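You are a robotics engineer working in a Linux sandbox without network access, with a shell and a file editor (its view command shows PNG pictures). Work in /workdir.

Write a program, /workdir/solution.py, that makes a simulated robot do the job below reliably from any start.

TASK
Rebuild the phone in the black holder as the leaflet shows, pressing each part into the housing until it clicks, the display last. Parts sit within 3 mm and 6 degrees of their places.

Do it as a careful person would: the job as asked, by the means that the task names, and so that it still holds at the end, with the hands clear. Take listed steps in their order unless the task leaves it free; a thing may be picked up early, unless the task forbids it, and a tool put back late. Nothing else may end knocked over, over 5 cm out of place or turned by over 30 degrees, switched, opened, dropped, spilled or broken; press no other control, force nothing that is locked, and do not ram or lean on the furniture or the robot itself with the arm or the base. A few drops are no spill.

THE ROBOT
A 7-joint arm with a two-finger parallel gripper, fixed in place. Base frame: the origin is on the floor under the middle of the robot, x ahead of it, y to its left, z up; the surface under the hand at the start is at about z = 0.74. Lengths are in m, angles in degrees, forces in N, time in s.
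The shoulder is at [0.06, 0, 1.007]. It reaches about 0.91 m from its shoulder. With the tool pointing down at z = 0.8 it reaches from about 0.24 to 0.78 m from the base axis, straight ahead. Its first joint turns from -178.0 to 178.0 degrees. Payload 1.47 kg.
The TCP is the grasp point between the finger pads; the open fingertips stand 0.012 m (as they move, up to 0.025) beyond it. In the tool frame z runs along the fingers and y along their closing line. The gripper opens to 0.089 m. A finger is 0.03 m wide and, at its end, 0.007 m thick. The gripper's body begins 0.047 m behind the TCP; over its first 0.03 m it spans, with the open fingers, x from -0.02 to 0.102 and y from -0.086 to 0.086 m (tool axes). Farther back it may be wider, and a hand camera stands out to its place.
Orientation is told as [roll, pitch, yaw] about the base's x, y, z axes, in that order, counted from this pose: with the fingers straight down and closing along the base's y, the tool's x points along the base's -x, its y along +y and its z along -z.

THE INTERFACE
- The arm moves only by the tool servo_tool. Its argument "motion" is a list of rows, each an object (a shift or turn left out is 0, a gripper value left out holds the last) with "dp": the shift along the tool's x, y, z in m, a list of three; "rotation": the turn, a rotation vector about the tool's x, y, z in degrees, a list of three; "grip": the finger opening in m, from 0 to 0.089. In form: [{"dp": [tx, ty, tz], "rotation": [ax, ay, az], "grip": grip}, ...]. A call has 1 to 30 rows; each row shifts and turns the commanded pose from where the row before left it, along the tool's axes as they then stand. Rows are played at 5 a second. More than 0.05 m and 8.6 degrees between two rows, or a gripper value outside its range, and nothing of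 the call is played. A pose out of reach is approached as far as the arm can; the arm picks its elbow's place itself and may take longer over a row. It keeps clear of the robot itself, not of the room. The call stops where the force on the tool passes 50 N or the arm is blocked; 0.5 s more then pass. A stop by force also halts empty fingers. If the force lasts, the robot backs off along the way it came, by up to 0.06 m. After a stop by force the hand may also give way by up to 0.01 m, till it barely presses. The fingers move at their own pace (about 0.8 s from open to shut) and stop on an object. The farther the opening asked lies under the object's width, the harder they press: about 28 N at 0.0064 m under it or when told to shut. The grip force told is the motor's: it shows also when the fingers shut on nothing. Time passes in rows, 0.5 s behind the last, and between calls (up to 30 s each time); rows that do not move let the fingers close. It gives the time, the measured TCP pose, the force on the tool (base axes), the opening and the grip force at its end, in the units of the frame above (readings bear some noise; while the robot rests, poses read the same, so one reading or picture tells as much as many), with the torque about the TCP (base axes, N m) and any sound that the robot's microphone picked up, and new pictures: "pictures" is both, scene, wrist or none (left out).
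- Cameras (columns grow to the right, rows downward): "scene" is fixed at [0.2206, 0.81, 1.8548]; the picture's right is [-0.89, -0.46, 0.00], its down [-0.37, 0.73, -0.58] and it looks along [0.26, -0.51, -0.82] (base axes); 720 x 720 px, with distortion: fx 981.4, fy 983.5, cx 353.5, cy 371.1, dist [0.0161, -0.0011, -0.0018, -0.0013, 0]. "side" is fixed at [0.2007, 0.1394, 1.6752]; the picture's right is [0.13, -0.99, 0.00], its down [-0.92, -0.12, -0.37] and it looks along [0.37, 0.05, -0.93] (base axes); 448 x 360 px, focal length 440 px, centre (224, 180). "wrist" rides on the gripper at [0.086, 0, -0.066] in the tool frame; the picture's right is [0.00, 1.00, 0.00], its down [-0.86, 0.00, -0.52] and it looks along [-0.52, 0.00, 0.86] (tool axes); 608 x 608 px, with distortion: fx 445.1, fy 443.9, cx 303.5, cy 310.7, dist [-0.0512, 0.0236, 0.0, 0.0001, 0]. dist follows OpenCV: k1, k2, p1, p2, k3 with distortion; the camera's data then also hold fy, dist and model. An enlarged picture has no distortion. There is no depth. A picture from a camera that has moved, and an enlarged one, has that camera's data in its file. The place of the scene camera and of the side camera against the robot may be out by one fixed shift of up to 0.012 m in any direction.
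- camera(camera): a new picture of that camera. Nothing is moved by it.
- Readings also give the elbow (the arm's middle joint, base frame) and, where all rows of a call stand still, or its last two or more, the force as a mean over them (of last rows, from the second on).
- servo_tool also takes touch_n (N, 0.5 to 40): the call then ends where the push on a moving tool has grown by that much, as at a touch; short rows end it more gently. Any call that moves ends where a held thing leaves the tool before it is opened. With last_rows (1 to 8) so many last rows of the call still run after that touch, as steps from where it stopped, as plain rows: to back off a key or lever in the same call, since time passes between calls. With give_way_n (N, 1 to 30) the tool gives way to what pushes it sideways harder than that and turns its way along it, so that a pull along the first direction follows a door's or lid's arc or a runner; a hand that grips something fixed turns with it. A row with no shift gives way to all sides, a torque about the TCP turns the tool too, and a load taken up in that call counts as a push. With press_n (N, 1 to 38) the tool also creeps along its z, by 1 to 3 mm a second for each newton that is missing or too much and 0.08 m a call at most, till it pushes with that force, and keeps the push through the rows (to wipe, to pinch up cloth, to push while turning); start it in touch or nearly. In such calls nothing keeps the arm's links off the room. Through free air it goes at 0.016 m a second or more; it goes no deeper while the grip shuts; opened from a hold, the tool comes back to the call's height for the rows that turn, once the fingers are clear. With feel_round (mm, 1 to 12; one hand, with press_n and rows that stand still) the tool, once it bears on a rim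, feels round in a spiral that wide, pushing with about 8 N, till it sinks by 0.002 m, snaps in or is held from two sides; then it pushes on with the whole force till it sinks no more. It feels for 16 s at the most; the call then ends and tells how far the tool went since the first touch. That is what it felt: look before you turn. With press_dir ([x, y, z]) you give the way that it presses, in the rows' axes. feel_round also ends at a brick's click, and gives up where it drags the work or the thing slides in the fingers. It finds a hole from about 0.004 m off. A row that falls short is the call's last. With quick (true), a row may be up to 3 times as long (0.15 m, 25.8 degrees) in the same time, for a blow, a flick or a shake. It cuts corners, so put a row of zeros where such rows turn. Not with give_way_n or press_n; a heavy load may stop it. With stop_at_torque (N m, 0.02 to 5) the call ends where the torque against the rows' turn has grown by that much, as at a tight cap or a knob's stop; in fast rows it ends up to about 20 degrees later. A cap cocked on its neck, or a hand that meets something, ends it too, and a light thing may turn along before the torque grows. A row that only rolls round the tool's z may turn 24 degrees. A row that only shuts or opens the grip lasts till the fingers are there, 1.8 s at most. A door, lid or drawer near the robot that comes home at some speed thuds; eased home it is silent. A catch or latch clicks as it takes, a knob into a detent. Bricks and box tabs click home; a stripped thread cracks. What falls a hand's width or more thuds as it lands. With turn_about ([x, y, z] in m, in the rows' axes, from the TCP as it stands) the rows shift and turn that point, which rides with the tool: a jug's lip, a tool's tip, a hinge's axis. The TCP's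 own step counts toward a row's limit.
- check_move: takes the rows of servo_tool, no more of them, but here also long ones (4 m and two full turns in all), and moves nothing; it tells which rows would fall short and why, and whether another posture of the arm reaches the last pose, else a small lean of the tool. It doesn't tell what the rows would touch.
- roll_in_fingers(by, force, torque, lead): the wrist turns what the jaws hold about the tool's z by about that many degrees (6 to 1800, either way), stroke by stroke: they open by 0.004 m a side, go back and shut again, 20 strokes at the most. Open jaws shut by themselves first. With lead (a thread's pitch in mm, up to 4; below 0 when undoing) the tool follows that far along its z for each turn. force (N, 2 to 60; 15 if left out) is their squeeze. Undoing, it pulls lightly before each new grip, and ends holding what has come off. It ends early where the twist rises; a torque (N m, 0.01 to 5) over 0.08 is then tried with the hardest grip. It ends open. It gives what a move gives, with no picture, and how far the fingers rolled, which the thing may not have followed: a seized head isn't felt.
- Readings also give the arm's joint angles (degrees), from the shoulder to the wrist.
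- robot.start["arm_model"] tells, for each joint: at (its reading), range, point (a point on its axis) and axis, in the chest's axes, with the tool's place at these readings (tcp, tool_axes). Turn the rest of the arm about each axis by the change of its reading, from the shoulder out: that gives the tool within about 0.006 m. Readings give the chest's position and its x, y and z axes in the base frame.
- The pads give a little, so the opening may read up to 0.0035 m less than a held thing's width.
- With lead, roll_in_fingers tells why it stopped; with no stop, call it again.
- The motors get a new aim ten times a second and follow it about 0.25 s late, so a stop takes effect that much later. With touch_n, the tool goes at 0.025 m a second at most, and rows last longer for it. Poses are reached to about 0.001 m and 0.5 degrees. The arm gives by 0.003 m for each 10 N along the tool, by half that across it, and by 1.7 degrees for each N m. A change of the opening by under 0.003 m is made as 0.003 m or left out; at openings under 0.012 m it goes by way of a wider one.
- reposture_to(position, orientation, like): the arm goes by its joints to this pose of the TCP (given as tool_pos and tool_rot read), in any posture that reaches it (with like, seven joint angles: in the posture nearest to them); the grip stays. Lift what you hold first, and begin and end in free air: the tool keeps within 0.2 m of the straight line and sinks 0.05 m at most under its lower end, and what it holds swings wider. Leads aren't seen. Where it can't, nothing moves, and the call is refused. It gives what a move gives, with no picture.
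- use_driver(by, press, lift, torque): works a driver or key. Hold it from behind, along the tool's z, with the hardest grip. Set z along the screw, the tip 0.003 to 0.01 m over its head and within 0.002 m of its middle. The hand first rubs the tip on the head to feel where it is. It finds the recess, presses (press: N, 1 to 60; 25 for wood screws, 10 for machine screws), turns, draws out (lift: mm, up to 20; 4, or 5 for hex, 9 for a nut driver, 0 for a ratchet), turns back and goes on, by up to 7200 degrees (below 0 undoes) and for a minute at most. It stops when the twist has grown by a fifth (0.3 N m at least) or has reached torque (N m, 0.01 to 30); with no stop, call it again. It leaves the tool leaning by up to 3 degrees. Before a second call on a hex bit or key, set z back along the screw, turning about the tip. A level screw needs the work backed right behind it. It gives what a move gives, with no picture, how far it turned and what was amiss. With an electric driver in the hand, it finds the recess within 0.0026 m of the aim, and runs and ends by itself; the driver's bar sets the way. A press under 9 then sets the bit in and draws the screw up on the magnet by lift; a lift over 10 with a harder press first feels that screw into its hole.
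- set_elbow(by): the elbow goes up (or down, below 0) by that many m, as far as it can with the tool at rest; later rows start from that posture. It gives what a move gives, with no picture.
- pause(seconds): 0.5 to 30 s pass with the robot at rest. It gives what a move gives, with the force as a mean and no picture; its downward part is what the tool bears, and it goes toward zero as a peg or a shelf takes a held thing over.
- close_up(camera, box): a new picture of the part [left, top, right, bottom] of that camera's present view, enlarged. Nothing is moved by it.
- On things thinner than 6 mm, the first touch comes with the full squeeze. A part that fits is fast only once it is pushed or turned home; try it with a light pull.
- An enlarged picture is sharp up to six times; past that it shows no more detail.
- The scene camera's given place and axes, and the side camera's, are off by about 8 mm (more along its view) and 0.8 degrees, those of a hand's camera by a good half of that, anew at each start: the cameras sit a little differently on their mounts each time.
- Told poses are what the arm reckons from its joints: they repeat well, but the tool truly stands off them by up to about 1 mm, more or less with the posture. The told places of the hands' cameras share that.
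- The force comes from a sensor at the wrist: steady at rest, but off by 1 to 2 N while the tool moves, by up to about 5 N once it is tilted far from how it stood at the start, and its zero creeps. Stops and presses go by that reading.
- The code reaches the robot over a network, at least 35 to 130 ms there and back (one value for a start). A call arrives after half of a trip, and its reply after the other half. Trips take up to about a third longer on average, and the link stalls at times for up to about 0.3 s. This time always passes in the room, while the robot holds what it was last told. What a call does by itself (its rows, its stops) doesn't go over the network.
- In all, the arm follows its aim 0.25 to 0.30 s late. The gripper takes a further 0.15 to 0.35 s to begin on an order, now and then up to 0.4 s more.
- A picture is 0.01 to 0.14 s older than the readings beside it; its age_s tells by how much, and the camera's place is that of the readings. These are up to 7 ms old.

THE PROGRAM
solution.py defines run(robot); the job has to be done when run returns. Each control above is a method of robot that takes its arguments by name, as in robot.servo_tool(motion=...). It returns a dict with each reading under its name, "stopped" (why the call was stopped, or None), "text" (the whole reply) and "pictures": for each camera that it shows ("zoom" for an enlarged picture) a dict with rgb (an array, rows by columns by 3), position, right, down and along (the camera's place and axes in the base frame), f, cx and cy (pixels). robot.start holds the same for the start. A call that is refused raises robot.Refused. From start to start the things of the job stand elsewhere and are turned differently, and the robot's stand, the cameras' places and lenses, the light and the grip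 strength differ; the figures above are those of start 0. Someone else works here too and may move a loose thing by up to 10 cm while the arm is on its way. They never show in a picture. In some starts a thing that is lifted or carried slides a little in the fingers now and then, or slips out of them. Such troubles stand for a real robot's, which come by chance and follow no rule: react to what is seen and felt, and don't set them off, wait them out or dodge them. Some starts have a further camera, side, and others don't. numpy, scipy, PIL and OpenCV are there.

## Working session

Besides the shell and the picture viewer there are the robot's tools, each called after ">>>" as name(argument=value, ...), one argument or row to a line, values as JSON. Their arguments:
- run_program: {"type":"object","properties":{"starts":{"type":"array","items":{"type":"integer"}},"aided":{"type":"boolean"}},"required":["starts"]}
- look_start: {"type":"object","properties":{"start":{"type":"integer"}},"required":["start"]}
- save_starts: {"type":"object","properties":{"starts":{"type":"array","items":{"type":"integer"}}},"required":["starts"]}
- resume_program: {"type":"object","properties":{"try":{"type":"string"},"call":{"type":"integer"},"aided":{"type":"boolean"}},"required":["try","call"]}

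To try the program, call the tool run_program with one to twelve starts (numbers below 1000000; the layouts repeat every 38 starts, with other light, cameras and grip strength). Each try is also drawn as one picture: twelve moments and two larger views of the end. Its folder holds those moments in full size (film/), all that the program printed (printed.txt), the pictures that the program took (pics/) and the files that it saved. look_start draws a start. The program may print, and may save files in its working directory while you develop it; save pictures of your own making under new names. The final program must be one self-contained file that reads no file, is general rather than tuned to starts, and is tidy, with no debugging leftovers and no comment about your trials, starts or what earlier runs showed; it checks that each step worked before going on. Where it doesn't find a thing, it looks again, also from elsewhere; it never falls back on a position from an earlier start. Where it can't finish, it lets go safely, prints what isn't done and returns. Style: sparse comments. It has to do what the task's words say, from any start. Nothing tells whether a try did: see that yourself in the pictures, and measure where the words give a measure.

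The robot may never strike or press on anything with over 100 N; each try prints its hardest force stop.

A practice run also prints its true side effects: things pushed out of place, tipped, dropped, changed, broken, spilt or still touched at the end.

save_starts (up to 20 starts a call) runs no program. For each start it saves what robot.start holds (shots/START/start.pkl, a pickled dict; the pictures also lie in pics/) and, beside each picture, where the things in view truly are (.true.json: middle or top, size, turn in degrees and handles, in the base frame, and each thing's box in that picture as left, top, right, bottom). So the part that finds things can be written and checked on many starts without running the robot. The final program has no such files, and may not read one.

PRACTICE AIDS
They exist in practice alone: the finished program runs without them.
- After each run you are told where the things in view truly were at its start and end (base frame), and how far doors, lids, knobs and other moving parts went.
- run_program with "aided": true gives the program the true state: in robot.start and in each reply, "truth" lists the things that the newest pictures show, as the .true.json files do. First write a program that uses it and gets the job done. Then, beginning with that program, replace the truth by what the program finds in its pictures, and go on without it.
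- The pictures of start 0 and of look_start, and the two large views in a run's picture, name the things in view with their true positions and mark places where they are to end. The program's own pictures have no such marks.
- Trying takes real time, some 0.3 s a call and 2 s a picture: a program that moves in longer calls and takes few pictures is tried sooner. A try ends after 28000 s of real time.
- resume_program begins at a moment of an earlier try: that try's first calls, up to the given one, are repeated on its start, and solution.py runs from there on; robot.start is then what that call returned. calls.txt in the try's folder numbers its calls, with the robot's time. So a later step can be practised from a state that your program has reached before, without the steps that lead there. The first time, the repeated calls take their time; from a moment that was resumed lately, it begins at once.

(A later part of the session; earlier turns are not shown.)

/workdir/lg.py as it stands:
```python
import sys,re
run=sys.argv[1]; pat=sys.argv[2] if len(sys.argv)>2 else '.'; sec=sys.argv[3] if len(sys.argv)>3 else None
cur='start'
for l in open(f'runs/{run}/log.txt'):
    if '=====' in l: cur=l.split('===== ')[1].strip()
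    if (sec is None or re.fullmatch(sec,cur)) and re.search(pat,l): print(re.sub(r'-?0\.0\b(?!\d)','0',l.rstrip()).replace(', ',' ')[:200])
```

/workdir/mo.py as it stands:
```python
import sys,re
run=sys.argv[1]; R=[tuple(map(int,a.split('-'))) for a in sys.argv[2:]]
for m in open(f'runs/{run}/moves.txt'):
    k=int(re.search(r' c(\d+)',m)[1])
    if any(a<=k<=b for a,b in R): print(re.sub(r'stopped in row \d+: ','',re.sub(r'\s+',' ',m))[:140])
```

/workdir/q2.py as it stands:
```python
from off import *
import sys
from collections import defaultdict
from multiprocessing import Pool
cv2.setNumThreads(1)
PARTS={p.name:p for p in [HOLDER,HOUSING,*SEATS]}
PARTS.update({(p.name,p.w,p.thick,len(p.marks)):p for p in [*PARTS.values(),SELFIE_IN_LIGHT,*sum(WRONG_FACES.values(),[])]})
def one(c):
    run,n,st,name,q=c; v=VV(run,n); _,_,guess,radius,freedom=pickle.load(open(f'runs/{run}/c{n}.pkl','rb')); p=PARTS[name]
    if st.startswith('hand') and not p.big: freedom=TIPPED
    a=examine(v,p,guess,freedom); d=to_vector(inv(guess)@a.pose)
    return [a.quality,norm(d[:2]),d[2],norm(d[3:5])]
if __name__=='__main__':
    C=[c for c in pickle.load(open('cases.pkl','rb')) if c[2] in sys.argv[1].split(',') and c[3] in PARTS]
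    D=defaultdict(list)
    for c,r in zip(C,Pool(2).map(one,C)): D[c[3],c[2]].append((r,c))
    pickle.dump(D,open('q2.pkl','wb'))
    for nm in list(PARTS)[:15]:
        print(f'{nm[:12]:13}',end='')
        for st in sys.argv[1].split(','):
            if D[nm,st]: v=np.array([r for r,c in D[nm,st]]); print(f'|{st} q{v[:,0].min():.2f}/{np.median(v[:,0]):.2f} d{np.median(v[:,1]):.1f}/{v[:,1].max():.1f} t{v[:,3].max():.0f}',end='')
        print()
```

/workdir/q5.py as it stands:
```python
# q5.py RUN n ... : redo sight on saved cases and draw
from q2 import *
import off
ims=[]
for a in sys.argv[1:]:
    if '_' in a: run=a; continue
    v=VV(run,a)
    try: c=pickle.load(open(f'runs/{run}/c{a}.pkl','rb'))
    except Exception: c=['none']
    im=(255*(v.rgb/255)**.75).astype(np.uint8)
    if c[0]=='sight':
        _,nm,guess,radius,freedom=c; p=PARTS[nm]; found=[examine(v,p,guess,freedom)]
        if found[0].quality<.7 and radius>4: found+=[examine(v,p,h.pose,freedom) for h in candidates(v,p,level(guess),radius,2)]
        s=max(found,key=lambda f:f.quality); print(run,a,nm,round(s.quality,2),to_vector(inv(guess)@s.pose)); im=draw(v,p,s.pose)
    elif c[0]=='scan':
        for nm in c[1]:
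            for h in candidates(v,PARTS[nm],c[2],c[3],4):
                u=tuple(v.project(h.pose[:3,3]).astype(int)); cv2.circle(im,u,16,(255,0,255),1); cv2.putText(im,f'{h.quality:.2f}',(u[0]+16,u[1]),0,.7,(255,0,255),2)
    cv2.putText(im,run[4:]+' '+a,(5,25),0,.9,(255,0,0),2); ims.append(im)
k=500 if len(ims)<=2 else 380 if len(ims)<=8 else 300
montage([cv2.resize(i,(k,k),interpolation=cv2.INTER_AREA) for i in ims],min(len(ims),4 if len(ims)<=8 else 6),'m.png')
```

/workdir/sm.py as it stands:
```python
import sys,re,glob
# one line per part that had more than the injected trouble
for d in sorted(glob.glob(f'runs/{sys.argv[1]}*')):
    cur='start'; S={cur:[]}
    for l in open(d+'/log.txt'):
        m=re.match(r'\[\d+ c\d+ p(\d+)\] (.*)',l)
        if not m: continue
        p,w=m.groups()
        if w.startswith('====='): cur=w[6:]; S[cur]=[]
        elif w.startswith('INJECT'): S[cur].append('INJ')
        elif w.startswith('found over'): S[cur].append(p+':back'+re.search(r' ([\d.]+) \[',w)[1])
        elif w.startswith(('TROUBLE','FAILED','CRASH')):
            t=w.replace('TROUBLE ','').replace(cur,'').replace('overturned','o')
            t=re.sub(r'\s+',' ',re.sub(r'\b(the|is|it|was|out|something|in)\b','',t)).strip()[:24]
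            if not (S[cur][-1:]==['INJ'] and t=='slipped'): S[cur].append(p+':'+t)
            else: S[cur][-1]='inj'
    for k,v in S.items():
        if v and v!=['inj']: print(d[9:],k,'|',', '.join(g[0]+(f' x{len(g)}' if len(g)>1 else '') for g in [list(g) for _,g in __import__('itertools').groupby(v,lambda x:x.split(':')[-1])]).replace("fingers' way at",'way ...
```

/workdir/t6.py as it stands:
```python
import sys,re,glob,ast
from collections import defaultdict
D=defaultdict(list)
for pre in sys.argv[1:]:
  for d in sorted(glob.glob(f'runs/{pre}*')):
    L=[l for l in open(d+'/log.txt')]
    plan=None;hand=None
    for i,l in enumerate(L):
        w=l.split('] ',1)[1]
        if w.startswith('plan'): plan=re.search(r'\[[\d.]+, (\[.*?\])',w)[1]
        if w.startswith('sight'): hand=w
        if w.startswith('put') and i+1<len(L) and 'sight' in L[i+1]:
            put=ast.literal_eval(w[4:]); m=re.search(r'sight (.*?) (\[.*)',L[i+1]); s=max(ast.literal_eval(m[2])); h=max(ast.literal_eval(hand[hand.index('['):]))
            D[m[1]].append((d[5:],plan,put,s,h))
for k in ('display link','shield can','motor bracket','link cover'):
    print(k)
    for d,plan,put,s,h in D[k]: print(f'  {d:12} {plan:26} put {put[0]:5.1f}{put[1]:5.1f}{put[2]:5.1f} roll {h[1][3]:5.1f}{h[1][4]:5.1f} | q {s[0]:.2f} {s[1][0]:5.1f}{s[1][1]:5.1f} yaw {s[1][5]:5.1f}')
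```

>>> run_program(
  starts=[12,16,17,19],
)

```text
start 12: the program ran to its end; ended at 901 s after 680 calls; force stops 0; side effects: none; picture: runs/041_start12/film.png
truly, at the start (base frame, m): phone housing middle [0.639, 0.13, 0.755], turned -112.0 degrees; main board middle [0.708, 0.269, 0.754], turned -112.0 degrees; flat battery middle [0.627, 0.303, 0.751], turned 41.0 degrees; main camera middle [0.712, -0.229, 0.754], turned -98.0 degrees; earpiece middle [0.644, -0.212, 0.754], turned -108.0 degrees; selfie camera middle [0.698, -0.282, 0.754], turned -109.0 degrees; loudspeaker middle [0.581, -0.113, 0.754], turned -99.0 degrees; charging module middle [0.564, -0.181, 0.754], turned -110.0 degrees; vibration motor middle [0.63, -0.265, 0.754], turned -104.0 degrees; shield can middle [0.521, 0.173, 0.753], turned -110.0 degrees; display link middle [0.544, 0.223, 0.753], turned -119.0 degrees; link cover middle [0.567, 0.273, 0.752], turned -111.0 degrees; motor bracket middle [0.591, 0.327, 0.753], turned -118.0 degrees; display panel middle [0.703, -0.142, 0.752], turned -106.0 degrees; phone clip middle [0.616, 0.438, 0.788], turned -90.0 degrees; large parts board middle [0.629, 0.217, 0.746], turned -114.0 degrees
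truly, at the end (base frame, m): phone housing middle [0.71, -0.01, 0.757], turned -90.0 degrees; main board middle [0.712, -0.027, 0.758], turned -90.0 degrees; flat battery middle [0.712, 0.002, 0.758], turned -90.0 degrees; loudspeaker middle [0.658, -0.027, 0.758], turned -90.0 degrees; charging module middle [0.658, -0.006, 0.758], turned -90.0 degrees; shield can middle [0.704, -0.027, 0.76], turned -90.0 degrees; link cover middle [0.74, -0.027, 0.761], turned -90.0 degrees; motor bracket middle [0.658, 0.001, 0.76], turned -90.0 degrees; display panel middle [0.71, -0.01, 0.762], turned -90.0 degrees; small parts board middle [0.644, -0.191, 0.746], turned -104.0 degrees; phone leaflet middle [0.96, -0.107, 0.873], turned -87.0 degrees; large parts board middle [0.629, 0.217, 0.746], turned -114.0 degrees
Trying again: the phone has left its place in the holder.
The phone is rebuilt.

start 16: the program ran to its end; ended at 820 s after 606 calls; force stops 0; side effects: none; picture: runs/041_start16/film.png
truly, at the start (base frame, m): phone housing middle [0.6, 0.393, 0.755], turned -111.0 degrees; main board middle [0.665, 0.533, 0.754], turned -111.0 degrees; flat battery middle [0.418, 0.299, 0.742], turned -82.0 degrees; main camera middle [0.692, -0.004, 0.754], turned -85.0 degrees; earpiece middle [0.622, -0.003, 0.754], turned -95.0 degrees; selfie camera middle [0.691, -0.059, 0.754], turned -96.0 degrees; loudspeaker middle [0.538, 0.078, 0.754], turned -86.0 degrees; charging module middle [0.537, 0.008, 0.754], turned -97.0 degrees; vibration motor middle [0.621, -0.058, 0.754], turned -91.0 degrees; shield can middle [0.481, 0.432, 0.753], turned -109.0 degrees; display link middle [0.502, 0.483, 0.753], turned -118.0 degrees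; link cover middle [0.524, 0.534, 0.752], turned -110.0 degrees; motor bracket middle [0.547, 0.589, 0.752], turned -117.0 degrees; display panel middle [0.663, 0.078, 0.752], turned -93.0 degrees; small parts board middle [0.617, 0.017, 0.746], turned -91.0 degrees
truly, at the end (base frame, m): phone housing middle [0.61, 0.24, 0.757], turned -90.0 degrees; main board middle [0.612, 0.223, 0.758], turned -90.0 degrees; flat battery middle [0.612, 0.252, 0.758], turned -90.0 degrees; main camera middle [0.663, 0.221, 0.758], turned -92.0 degrees; earpiece middle [0.665, 0.241, 0.758], turned -90.0 degrees; loudspeaker middle [0.558, 0.223, 0.758], turned -90.0 degrees; charging module middle [0.558, 0.244, 0.758], turned -89.0 degrees; shield can middle [0.604, 0.223, 0.76], turned 90.0 degrees; link cover middle [0.64, 0.223, 0.761], turned -91.0 degrees; motor bracket middle [0.558, 0.251, 0.76], turned -90.0 degrees; display panel middle [0.61, 0.24, 0.762], turned -90.0 degrees; small parts board middle [0.617, 0.017, 0.746], turned -91.0 degrees; phone leaflet middle [0.885, 0.204, 0.873], turned -90.0 degrees; large parts board middle [0.588, 0.479, 0.746], turned -113.0 degrees
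The phone is rebuilt.

start 17: the program ran to its end; ended at 893 s after 686 calls; force stops 0; side effects: none; picture: runs/041_start17/film.png
truly, at the start (base frame, m): phone housing middle [0.631, 0.267, 0.755], turned -100.0 degrees; main board middle [0.667, 0.418, 0.754], turned -100.0 degrees; flat battery middle [0.505, 0.265, 0.752], turned 80.0 degrees; main camera middle [0.597, -0.124, 0.754], turned -112.0 degrees; earpiece middle [0.535, -0.092, 0.754], turned -122.0 degrees; selfie camera middle [0.571, -0.173, 0.754], turned -123.0 degrees; loudspeaker middle [0.496, 0.018, 0.754], turned -113.0 degrees; charging module middle [0.464, -0.044, 0.754], turned -124.0 degrees; vibration motor middle [0.509, -0.141, 0.754], turned -118.0 degrees; shield can middle [0.507, 0.282, 0.755], turned -97.0 degrees; display link middle [0.518, 0.336, 0.753], turned -107.0 degrees; link cover middle [0.529, 0.39, 0.752], turned -99.0 degrees; motor bracket middle [0.541, 0.449, 0.752], turned -106.0 degrees; display panel middle [0.608, -0.038, 0.752], turned -120.0 degrees; large parts board middle [0.602, 0.35, 0.746], turned -102.0 degrees
truly, at the end (base frame, m): phone housing middle [0.66, 0.14, 0.757], turned -90.0 degrees; main board middle [0.662, 0.123, 0.758], turned -90.0 degrees; flat battery middle [0.662, 0.152, 0.758], turned -90.0 degrees; main camera middle [0.713, 0.121, 0.758], turned -90.0 degrees; earpiece middle [0.715, 0.141, 0.758], turned -91.0 degrees; loudspeaker middle [0.608, 0.123, 0.758], turned -88.0 degrees; charging module middle [0.608, 0.144, 0.758], turned -90.0 degrees; shield can middle [0.654, 0.123, 0.76], turned -90.0 degrees; link cover middle [0.69, 0.123, 0.761], turned -90.0 degrees; display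 panel middle [0.66, 0.14, 0.762], turned -90.0 degrees; phone leaflet middle [0.876, 0.055, 0.873], turned -86.0 degrees; large parts board middle [0.602, 0.35, 0.746], turned -102.0 degrees; small parts board middle [0.54, -0.072, 0.746], turned -118.0 degrees
Trying again: the motor bracket slipped out.
The phone is rebuilt.

start 19: the program ran to its end; ended at 827 s after 615 calls; force stops 0; side effects: none; picture: runs/041_start19/film.png
truly, at the start (base frame, m): phone housing middle [0.684, 0.01, 0.755], turned -87.0 degrees; main board middle [0.686, 0.165, 0.754], turned -87.0 degrees; flat battery middle [0.433, -0.02, 0.742], turned -21.0 degrees; main camera middle [0.634, -0.323, 0.754], turned -80.0 degrees; earpiece middle [0.564, -0.328, 0.754], turned -90.0 degrees; selfie camera middle [0.638, -0.378, 0.754], turned -91.0 degrees; loudspeaker middle [0.474, -0.255, 0.754], turned -81.0 degrees; charging module middle [0.479, -0.324, 0.754], turned -92.0 degrees; vibration motor middle [0.568, -0.383, 0.754], turned -86.0 degrees; shield can middle [0.559, -0.003, 0.753], turned -85.0 degrees; display link middle [0.558, 0.052, 0.753], turned -94.0 degrees; link cover middle [0.557, 0.107, 0.752], turned -86.0 degrees; motor bracket middle [0.555, 0.167, 0.752], turned -93.0 degrees; display panel middle [0.598, -0.244, 0.752], turned -88.0 degrees; small parts board middle [0.558, -0.309, 0.746], turned -86.0 degrees
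truly, at the end (base frame, m): phone housing middle [0.61, -0.11, 0.757], turned -90.0 degrees; main board middle [0.612, -0.127, 0.758], turned -90.0 degrees; flat battery middle [0.612, -0.098, 0.758], turned -90.0 degrees; main camera middle [0.663, -0.129, 0.758], turned -91.0 degrees; earpiece middle [0.665, -0.108, 0.758], turned -90.0 degrees; loudspeaker middle [0.558, -0.127, 0.758], turned -91.0 degrees; charging module middle [0.558, -0.106, 0.758], turned -89.0 degrees; shield can middle [0.604, -0.127, 0.76], turned -90.0 degrees; link cover middle [0.64, -0.127, 0.761], turned -90.0 degrees; motor bracket middle [0.558, -0.099, 0.76], turned -90.0 degrees; display panel middle [0.61, -0.11, 0.762], turned -90.0 degrees; large parts board middle [0.637, 0.084, 0.746], turned -89.0 degrees; small parts board middle [0.558, -0.309, 0.746], turned -86.0 degrees; phone leaflet middle [0.879, -0.11, 0.873], turned -90.0 degrees
The phone is rebuilt.
```

```bash
cd /workdir; python t6.py 041; python sm.py 041; grep -h "eased\|squared" runs/041*/log.txt | cut -c1-90; python lg.py 041_start12 'sight housing|TROUBLE|phone|====|eased' | tail -32; grep -h "touch" runs/041*/log.txt | awk '{printf "%s ", $5}'
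```

```text
display link
  041_start12  [180, 0, 6, 1, 10]         put  -0.4 -0.3  2.7 roll  -0.5 -0.8 | q 1.00   0.5 -0.1 yaw   1.8
  041_start16  [180, 0, 6, 1, 10]         put   0.4 -0.1  2.9 roll  -2.4 -0.9 | q 1.00  -0.1 -0.4 yaw   0.4
  041_start17  [180, 0, 6, 1, 10]         put   0.2 -0.3  3.3 roll   3.7 -0.9 | q 1.00   0.6  0.2 yaw  -4.4
  041_start19  [0, 0, 6, 1, 10]           put  -0.4  0.5  2.8 roll  -0.3  0.8 | q 1.00   0.1  0.0 yaw   0.0
shield can
  041_start12  [90, 0, 0, 1, 10]          put  -0.1  0.2  2.4 roll   0.2  0.4 | q 1.00   0.1  0.2 yaw   0.1
  041_start16  [180, 0, 6, 1, 10]         put  -0.1 -0.1  1.5 roll  -0.3  0.1 | q 1.00  -0.4  0.5 yaw  -0.1
  041_start17  [180, 0, 6, 1, 10]         put   0.1  0.5  1.8 roll   0.7 -0.0 | q 1.00   0.5  0.6 yaw   0.1
  041_start19  [90, 0, 0, 1, 10]          put  -0.4  0.2  3.6 roll   0.5  4.1 | q 1.00  -0.4  0.0 yaw  -0.0
motor bracket
  041_start17  [180, 0, 30, 1, 10]        put   0.3 -0.4  1.4 roll  -0.1  1.3 | q 0.80   0.1 -0.2 yaw  -0.2
link cover
  041_start12  [180, 0, 0, 1, 10]         put   0.1  0.2  3.5 roll   0.1  0.3 | q 1.00   0.3  0.3 yaw   0.4
  041_start16  [180, 0, 0, 1, 10]         put  -0.4 -0.1  3.6 roll   1.9  0.2 | q 1.00   0.3  0.3 yaw  -1.2
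  041_start17  [180, 0, 0, 1, 10]         put   0.1  0.3  3.5 roll   0.1  0.4 | q 0.94   0.7  0.7 yaw   0.2
  041_start19  [0, 0, 0, 1, 10]           put  -0.1  0.3  2.3 roll  -0.2 -0.3 | q 0.82   0.0 -0.3 yaw  -0.3
start12 vibration motor | 89:phone has left its place
start17 motor bracket | 124:slipped
[338 c257 p73] eased [-0.35, 0.0] [0.17, -0.3, 0.71]
[449 c342 p89] eased [0.06, 0.44] [0.1, 0.29, -0.08]
[543 c415 p104] eased [0.29, -0.21] [-0.04, 0.15, 0.55]
[775 c589 p135] eased [0.66, -0.42] [1.05, -0.58, 0.98]
[777 c590 p135] eased [1.05, -0.58] [-0.2, -0.04, 0.09]
[251 c185 p52] eased [-0.55, 0.0] [-0.04, -0.21, 0.59]
[307 c227 p59] eased [-1.1, -0.1] [0.22, -0.07, 0.3]
[425 c317 p75] eased [-0.85, -0.18] [-0.42, 1.26, 2.08]
[426 c318 p75] eased [-0.42, 1.26] [0.87, -0.2, 1.0]
[427 c319 p75] eased [0.87, -0.2] [-0.11, 0.05, 0.25]
[695 c514 p110] eased [0.37, -0.01] [0.76, 0.06, 0.41]
[696 c515 p110] eased [0.76, 0.06] [0.03, -0.13, 0.03]
[286 c218 p62] eased [-0.38, -0.15] [-0.05, -0.07, 0.24]
[343 c262 p69] eased [-1.36, -0.02] [-0.08, 0.03, 0.0]
[453 c349 p85] eased [-0.62, -0.09] [1.29, 0.96, 1.85]
[455 c350 p85] eased [1.29, 0.96] [0.31, 0.61, 1.23]
[456 c351 p85] eased [0.31, 0.61] [0.0, -0.25, 0.47]
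[718 c556 p124] eased [-0.18, 0.43] [0.02, -0.04, 0.0]
[870 c670 p146] eased [-0.4, 0.0] [-0.1, -0.04, 0.42]
[243 c181 p55] eased [0.53, -0.05] [0.52, -0.04, -0.08]
[244 c182 p55] eased [0.52, -0.04] [-0.15, 0.09, -0.07]
[299 c221 p62] eased [-0.6, 0.0] [0.09, -0.36, 0.66]
[301 c222 p62] eased [0.09, -0.36] [0.13, -0.25, 0.1]
[414 c304 p76] eased [-0.88, 0.16] [1.37, 0.27, 2.27]
[415 c305 p76] eased [1.37, 0.27] [1.15, 0.01, 0.93]
[416 c306 p76] eased [1.15, 0.01] [-0.6, -0.27, 0.82]
[692 c513 p114] eased [0.51, 0.12] [-0.64, -0.61, 0.6]
[693 c514 p114] eased [-0.64, -0.61] [-0.03, -0.11, -0.31]
[803 c599 p132] eased [-0.46, 0.12] [-0.3, 0.13, 0.34]
[351 c268 p74] ===== main camera
[381 c290 p78] phone [0.4 0.1 -0.17 0 0 0.27] 0.89 0.53
[403 c308 p81] ===== vibration motor
[436 c330 p85] phone [-0.47 0.5 0.91 0 0 -0.04] 0.92 0.23
[447 c341 p89] sight housing [[0.96 [0.69 -1.96 2.79 -3.02 -0.48 -0.75]]]
[447 c341 p89] TROUBLE the phone has left its place in the holder
[449 c342 p89] eased [0.06 0.44] [0.1 0.29 -0.08]
[456 c347 p90] sight housing [[0.93 [-0.16 -0.12 -0.06 0 0 0.05]]]
[459 c350 p91] sight housing [[0.92 [0.06 0.03 -0.05 0 0 -0.01]]]
[470 c358 p92] sight housing [[0.89 [-0.6 0.58 -0.37 0 0 0.08]]]
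[472 c361 p93] phone [0.02 -0.05 -0.4 0 0 0] 0.99 0.79
[472 c362 p94] sight housing [[0.93 [0.49 0.24 0.07 0 0 -0.1]]]
[477 c366 p95] sight housing [[0.94 [-0.21 -0.15 0.16 0.13 0.14 0.06]]]
[478 c368 p96] sight housing [[0.94 [0.02 0.02 0.12 0 0 0.03]]]
[484 c372 p97] sight housing [[0.93 [0.03 0.52 0.73 0 0 -0.19]]]
[502 c384 p98] ===== charging module
[534 c407 p102] phone [-0.64 -0.13 0.49 0 0 -0.18] 0.89 0.47
[543 c415 p104] eased [0.29 -0.21] [-0.04 0.15 0.55]
[556 c425 p105] ===== loudspeaker
[588 c447 p109] phone [0.8 -0.84 -0.62 0 0 0.4] 0.96 0.42
[619 c473 p113] ===== display link
[653 c495 p117] phone [-0.9 0.21 -0.01 0 0 -0.23] 0.93 0.56
[679 c516 p121] ===== shield can
[711 c539 p125] phone [0.69 -0.17 0.11 0 0 -0.06] 0.9 0.6
[733 c557 p128] ===== motor bracket
[765 c579 p132] phone [-0.13 -0.53 -0.29 0 0 0.27] 0.98 0.54
[775 c589 p135] eased [0.66 -0.42] [1.05 -0.58 0.98]
[777 c590 p135] eased [1.05 -0.58] [-0.2 -0.04 0.09]
[786 c597 p136] ===== link cover
[823 c622 p140] phone [-0.6 1.24 0.19 0 0 -0.37] 0.92 0.51
[838 c635 p143] ===== display
[843 c639 p144] sight housing [[0.95 [0.67 0.22 0.29 0 0 -0.02]]]
-1.16 0.05 -0.09 -0.24 -0.3 -1.56 -0.57 0.23 -0.28 0.29 -0.31 -0.05 0.3 0.87 -0.78 -1.77 -0.33 -0.51 -0.25 -0.3 -0.93 -0.34 -0.25 0.25 1.35 -0.08 0.63 -0.05 0.56 0.34 -0.02 -0.61 0.11 -0.11 0.79 -0.82 -1.64 -0.52 -0.15 -0.46 0.06 
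```

```bash
cd /workdir && python lg.py 041_start12 . 'vibration motor' | head -22; python mo.py 041_start12 329-341; echo;  python lg.py 041_start17 . 'display link|motor bracket' | head -44; python mo.py 041_start17 443-452 528-541; python q5.py 041_start12 86 87 88 89 041_start17 102 105 106 107
```

```text
[403 c308 p81] ===== vibration motor
[403 c308 p81] plan vibration motor [12.34 [180 0 6 1 10]] [631.09 -265.32 749.83 0 0 -90.09]
[411 c312 p82] sight vibration motor [[1.0 [-0.04 0.28 2.87 0 0 0]]]
[418 c315 p82] touch -0.24 7.11
[419 c316 p82] plan vibration motor [12.34 [180 0 6 1 10]] [631.37 -265.42 752.46 0 0 -90.09]
[421 c319 p83] sight vibration motor [[1.0 [0.11 0.05 0 0 0 0]]]
[426 c322 p83] depth 4.55 2.42 [-0.3 -0.06 -0.2]
[430 c326 p84] sight vibration motor [[0.98 [-0.07 1.0 0.09 0.67 -1.05 0]]]
[436 c330 p85] phone [-0.47 0.5 0.91 0 0 -0.04] 0.92 0.23
[436 c331 p86] sight vibration motor [[0.98 [0.09 0.06 0.08 0.68 -0.95 0]]]
[436 c331 p86] over [0.43 -0.59 8.44 0 0 -0.11]
[437 c333 p87] sight vibration motor [[0.99 [-0.21 -0.2 0.07 0.65 -0.87 0]]]
[437 c333 p87] over [-0.41 -0.11 7.71 0 0 -0.11]
[440 c334 p87] put [0.19 0.39 1.61 0 0 -0.11]
[443 c337 p88] sight vibration motor [[0.55 [4.11 -1.51 0 0 0 0]] [0.55 [4.12 -1.51 0 0 0 0]] [0.17 [-1.61 4.88 0 0 0 0]]]
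[447 c341 p89] sight housing [[0.96 [0.69 -1.96 2.79 -3.02 -0.48 -0.75]]]
[447 c341 p89] TROUBLE the phone has left its place in the holder
[449 c342 p89] eased [0.06 0.44] [0.1 0.29 -0.08]
[451 c344 p89] plan housing [0 [90 0 0 1 10]] [708.77 -9.62 758.97 -2.76 1.99 -90.71]
[456 c347 p90] sight housing [[0.93 [-0.16 -0.12 -0.06 0 0 0.05]]]
[456 c347 p90] plan housing [0 [90 0 0 1 10]] [708.65 -9.47 758.91 -2.75 2.0 -90.66]
[459 c350 p91] sight housing [[0.92 [0.06 0.03 -0.05 0 0 -0.01]]]
[435.7 c329] [658. 13.7 792.1] tip 766.24 tw 89 F [-0.24 -0.21 -0.2 ] g 10.9 7.1 [-21 39 24 95 -12 49 -84] 
[437.3 c332] [658.7 14.3 791.3] tip 765.44 tw 89 F [-0.33 -0.33 -0.32] g 10.9 7.0 [-21 40 24 95 -12 49 -84] 
[439.8 c334] [659.2 13.7 785.2] tip 759.34 tw 89 F [-0.4 -0.3 0. ] g 10.9 6.2 [-21 40 24 95 -12 48 -83] the force on the tool changed by as 
[441.5 c335] [659.2 13.8 785.1] tip 759.2 tw 89 F [-0.33 -0.16 -0.35] g 15.2 0.0 [-21 40 24 95 -12 48 -84] 
[442.7 c336] [658.8 14.3 797.9] tip 772.0 tw 89 F [-0.3 -0.1 -0.4] g 15.2 0.1 [-21 39 25 95 -12 50 -84] 
[443.7 c338] [658.3 14.3 809.4] tip 783.5 tw 89 F [-0.3 -0.3 -0.3] g 15.2 0.1 [-21 38 25 95 -11 51 -84] 
[446.1 c339] [711.3 4.5 898.2] tip 886.32 tw 88 F [-0.4 0.1 -0.2] g 88.3 0.1 [-14 42 22 71 -15 70 -80] 
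[447.3 c340] [711.2 4.5 898. ] tip 886.12 tw 88 F [-0.27 0.11 -0.36] g 88.3 0.1 [-14 42 22 71 -15 70 -80] 

[575 c451 p105] ===== display link
[575 c451 p105] plan display link [6.32 [180 0 6 1 10]] [518.2 335.63 749.36 0 0 -106.7]
[580 c455 p106] sight display link [[1.0 [0.38 -0.39 2.25 0 0 0.03]]]
[586 c458 p106] touch 0.63 7.58
[587 c459 p106] plan display link [6.32 [180 0 6 1 10]] [517.84 335.76 752.24 0 0 -106.67]
[590 c462 p107] sight display link [[0.93 [-0.13 0.04 0 0 0 0.05]]]
[594 c465 p107] depth 3.44 1.22 [-0.65 -0.15 -0.05]
[599 c469 p108] sight display link [[0.74 [0.35 0.48 -0.15 3.75 -0.21 -0.24]]]
[605 c473 p109] phone [0.22 0.16 -0.61 0 0 0] 0.94 0.49
[605 c474 p110] sight display link [[0.75 [0.38 0.57 -0.04 3.91 -0.8 -0.11]]]
[605 c474 p110] over [0.64 -0.62 7.15 -0.1 0.1 -0.24]
[606 c476 p111] sight display link [[0.75 [0.24 -0.14 0 3.68 -0.89 -0.24]]]
[606 c476 p111] over [-0.04 -0.12 6.14 -0.1 0.1 -0.24]
[608 c477 p111] put [0.17 -0.28 3.34 0 0.1 -0.25]
[611 c480 p112] sight display link [[1.0 [0.6 0.21 0 0 0 -4.41]]]
[616 c483 p112] felt 0.91
[616 c483 p112] push [-0.25 0.06 0 0.15 0.07 -0.13] [-0.8 -0.3 -0.2] True
[686 c534 p121] ===== motor bracket
[686 c534 p121] plan motor bracket [9.48 [90 0 0 1 10]] [541.7 448.43 752.01 0 0 -105.59]
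[693 c538 p122] sight motor bracket [[0.99 [-0.07 -1.09 0.43 0 0 -0.08]]]
[700 c541 p122] touch 0.56 8.34
[701 c542 p122] plan motor bracket [9.48 [90 0 0 1 10]] [541.07 448.68 753.0 0 0 -105.67]
[703 c545 p123] sight motor bracket [[0.72 [0.24 0.23 0 0 0 0.08]]]
[710 c549 p123] depth 3.1 1.2 [-0.69 -0.35 0.21]
[714 c553 p124] sight motor bracket [[0.93 [0.5 -0.32 -0.04 0.57 -0.78 0.81]]]
[717 c555 p124] TROUBLE the motor bracket slipped out
[718 c556 p124] eased [-0.18 0.43] [0.02 -0.04 0]
[726 c563 p126] sight motor bracket [[1.0 [-1.37 0.16 -6.75 0 0 0.67]]]
[726 c563 p126] found motor bracket 0.8 [589.37 328.43 743.91 0 0 -99.3]
[726 c563 p126] plan motor bracket [89.76 [180 0 30 1 10]] [589.37 328.43 743.91 0 0 -99.3]
[732 c566 p127] sight motor bracket [[0.96 [0.21 -0.62 0.65 0 0 0.05]]]
[740 c569 p127] touch 0.34 0.24
[741 c570 p127] plan motor bracket [60.91 [180 0 30 1 10]] [588.74 328.42 744.9 0 0 -99.25]
[744 c573 p128] sight motor bracket [[0.94 [-0.05 -0.35 0 0 0 -0.05]]]
[747 c575 p128] depth 0.9 -0.53 [-0.4 0.4 0.9]
[753 c580 p129] sight motor bracket [[0.89 [0.01 -0.2 0.16 -1.73 1.0 -0.43]]]
[757 c584 p130] phone [0.15 -0.25 0.18 0 0 0.03] 0.99 0.15
[757 c585 p131] sight motor bracket [[0.93 [-0.06 0.33 0.18 -0.28 0.91 -0.44]]]
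[757 c585 p131] over [-0.06 0.56 8.27 0.17 -0.2 0.09]
[768 c594 p132] sight motor bracket [[0.92 [0.13 -0.39 0.06 -0.05 1.3 -0.37]]]
[768 c594 p132] over [0.18 -0.41 5.92 0 -0.4 -0.01]
[771 c595 p132] put [0.28 -0.36 1.42 -0.09 -0.4 0.04]
[773 c598 p133] sight motor bracket [[0.8 [0.09 -0.2 0 0 0 -0.24]]]
[783 c604 p133] felt 0.23
[564.9 c444] [608.8 122.7 794. ] tip 770.36 tw 77 F [-0.64 -0.1 -0.02] g 0.0 22.7 [ -4 32 18 106 -14 44 -68] 
[566.1 c445] [608.7 122.7 793.9] tip 770.26 tw 77 F [-0.69 -0.1 0.04] g 0.0 22.3 [ -4 32 18 106 -14 44 -68] 
[568.8 c446] [608.3 123.1 786.1] tip 762.46 tw 77 F [-0.7 -0.2 0.5] g 0.0 21.7 [ -4 32 18 106 -14 44 -68] the force on the tool changed by a
[570.0 c447] [609.1 123.2 785.8] tip 762.14 tw 77 F [-2.25 -0.64 5.09] g 0.0 21.9 [ -4 32 18 106 -14 43 -68] 
[571.2 c448] [609.4 123.2 785.5] tip 761.82 tw 77 F [-3.01 -0.69 9.22] g 0.0 22.0 [ -4 32 18 106 -14 43 -68] 
[572.4 c449] [609.1 123.3 784.5] tip 760.82 tw 77 F [-3.56 -1.46 11.23] g 0.0 22.2 [ -4 32 18 106 -14 43 -68] snap 
[573.4 c450] [608.1 122.7 790.2] tip 766.56 tw 77 F [-0.7 -0.2 0. ] g 0.0 22.7 [ -4 32 18 106 -14 44 -68] 
[574.6 c451] [608. 123.6 802.1] tip 778.46 tw 77 F [-0.61 0.01 0.19] g 0.0 22.9 [ -4 31 19 106 -13 46 -68] 
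[575.6 c452] [608.3 123.7 807.6] tip 783.96 tw 77 F [-0.6 -0.2 -0.3] g 0.0 22.5 [ -4 30 19 106 -13 46 -69] 
[677.2 c528] [654.7 121.4 793.7] tip 770.03 tw -12 F [-0.74 -0.28 0.12] g 0.0 22.8 [12 38 0 93 0 49 12] 
[679.7 c529] [655.3 122.2 786.5] tip 762.83 tw -12 F [-0.6 -0.2 0.4] g 0.0 22.4 [12 39 0 93 0 49 12] the force on the tool changed by as muc
[680.9 c530] [655.8 122.3 786.2] tip 762.57 tw -12 F [-2.69 -0.61 4.4 ] g 0.0 22.2 [12 39 0 93 0 48 12] 
[682.1 c531] [655.8 122.1 785.9] tip 762.22 tw -12 F [-3.17 -0.51 8.27] g 0.0 21.7 [12 39 0 93 0 48 12] 
[683.3 c532] [655.4 122.2 784.6] tip 760.92 tw -12 F [-5.23 -1.02 11.53] g 0.0 22.1 [12 39 0 93 0 48 12] snap 
[684.6 c533] [655.3 122.2 790.2] tip 766.53 tw -12 F [-0.7 -0.3 0.1] g 0.0 22.7 [12 38 0 93 0 49 12] 
[685.8 c534] [654.8 122.1 802.8] tip 779.13 tw -12 F [-0.71 -0.18 0.16] g 0.0 22.6 [12 37 0 93 0 50 12] 
[686.8 c535] [655.8 122.5 807.3] tip 783.66 tw -12 F [-0.7 -0.2 0. ] g 0.0 22.5 [12 37 0 92 0 51 12] 
[691.2 c536] [544.2 448.8 807.3] tip 787.28 tw -58 F [-0.7 -0.6 0. ] g 62.2 0.1 [42 47 1 74 -1 58 59] 
[693.2 c537] [542.9 449.1 802.5] tip 782.48 tw -58 F [-0.59 -0.36 0.1 ] g 62.2 0.2 [42 48 1 75 -1 58 59] 
[695.3 c539] [542.9 449.1 802.7] tip 779.06 tw -58 F [-0.61 -0.32 0.11] g 0.0 21.5 [42 48 1 75 -1 58 59] 
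[697.0 c540] [541.5 449. 785.6] tip 762.0 tw -59 F [-0.6 -0.24 0.01] g 0.0 21.1 [42 49 1 75 -1 56 59] 
[699.8 c541] [541.9 449.2 777.4] tip 753.8 tw -59 F [-0.5 -0.3 0.5] g 0.0 21.7 [42 50 1 75 -1 55 59] the force on the tool changed by as muc
041_start12 86 ('vibration motor', 11, 4.2, 1) 0.98 [ 0.09  0.06  0.08  0.69 -0.96 -0.  ]
041_start12 87 ('vibration motor', 11, 4.2, 1) 0.99 [-0.21 -0.2   0.07  0.67 -0.91 -0.  ]
041_start12 88 ('vibration motor', 11, 4.2, 1) 0.55 [ 4.11 -1.51  0.    0.   -0.   -0.  ]Traceback (most recent call last):
  File "/workdir/q5.py", line 12, in <module>
    _,nm,guess,radius,freedom=c; p=PARTS[nm]; found=[examine(v,p,guess,freedom)]
                                   ~~~~~^^^^
KeyError: ('housing', 60, 5.2, 29)
```

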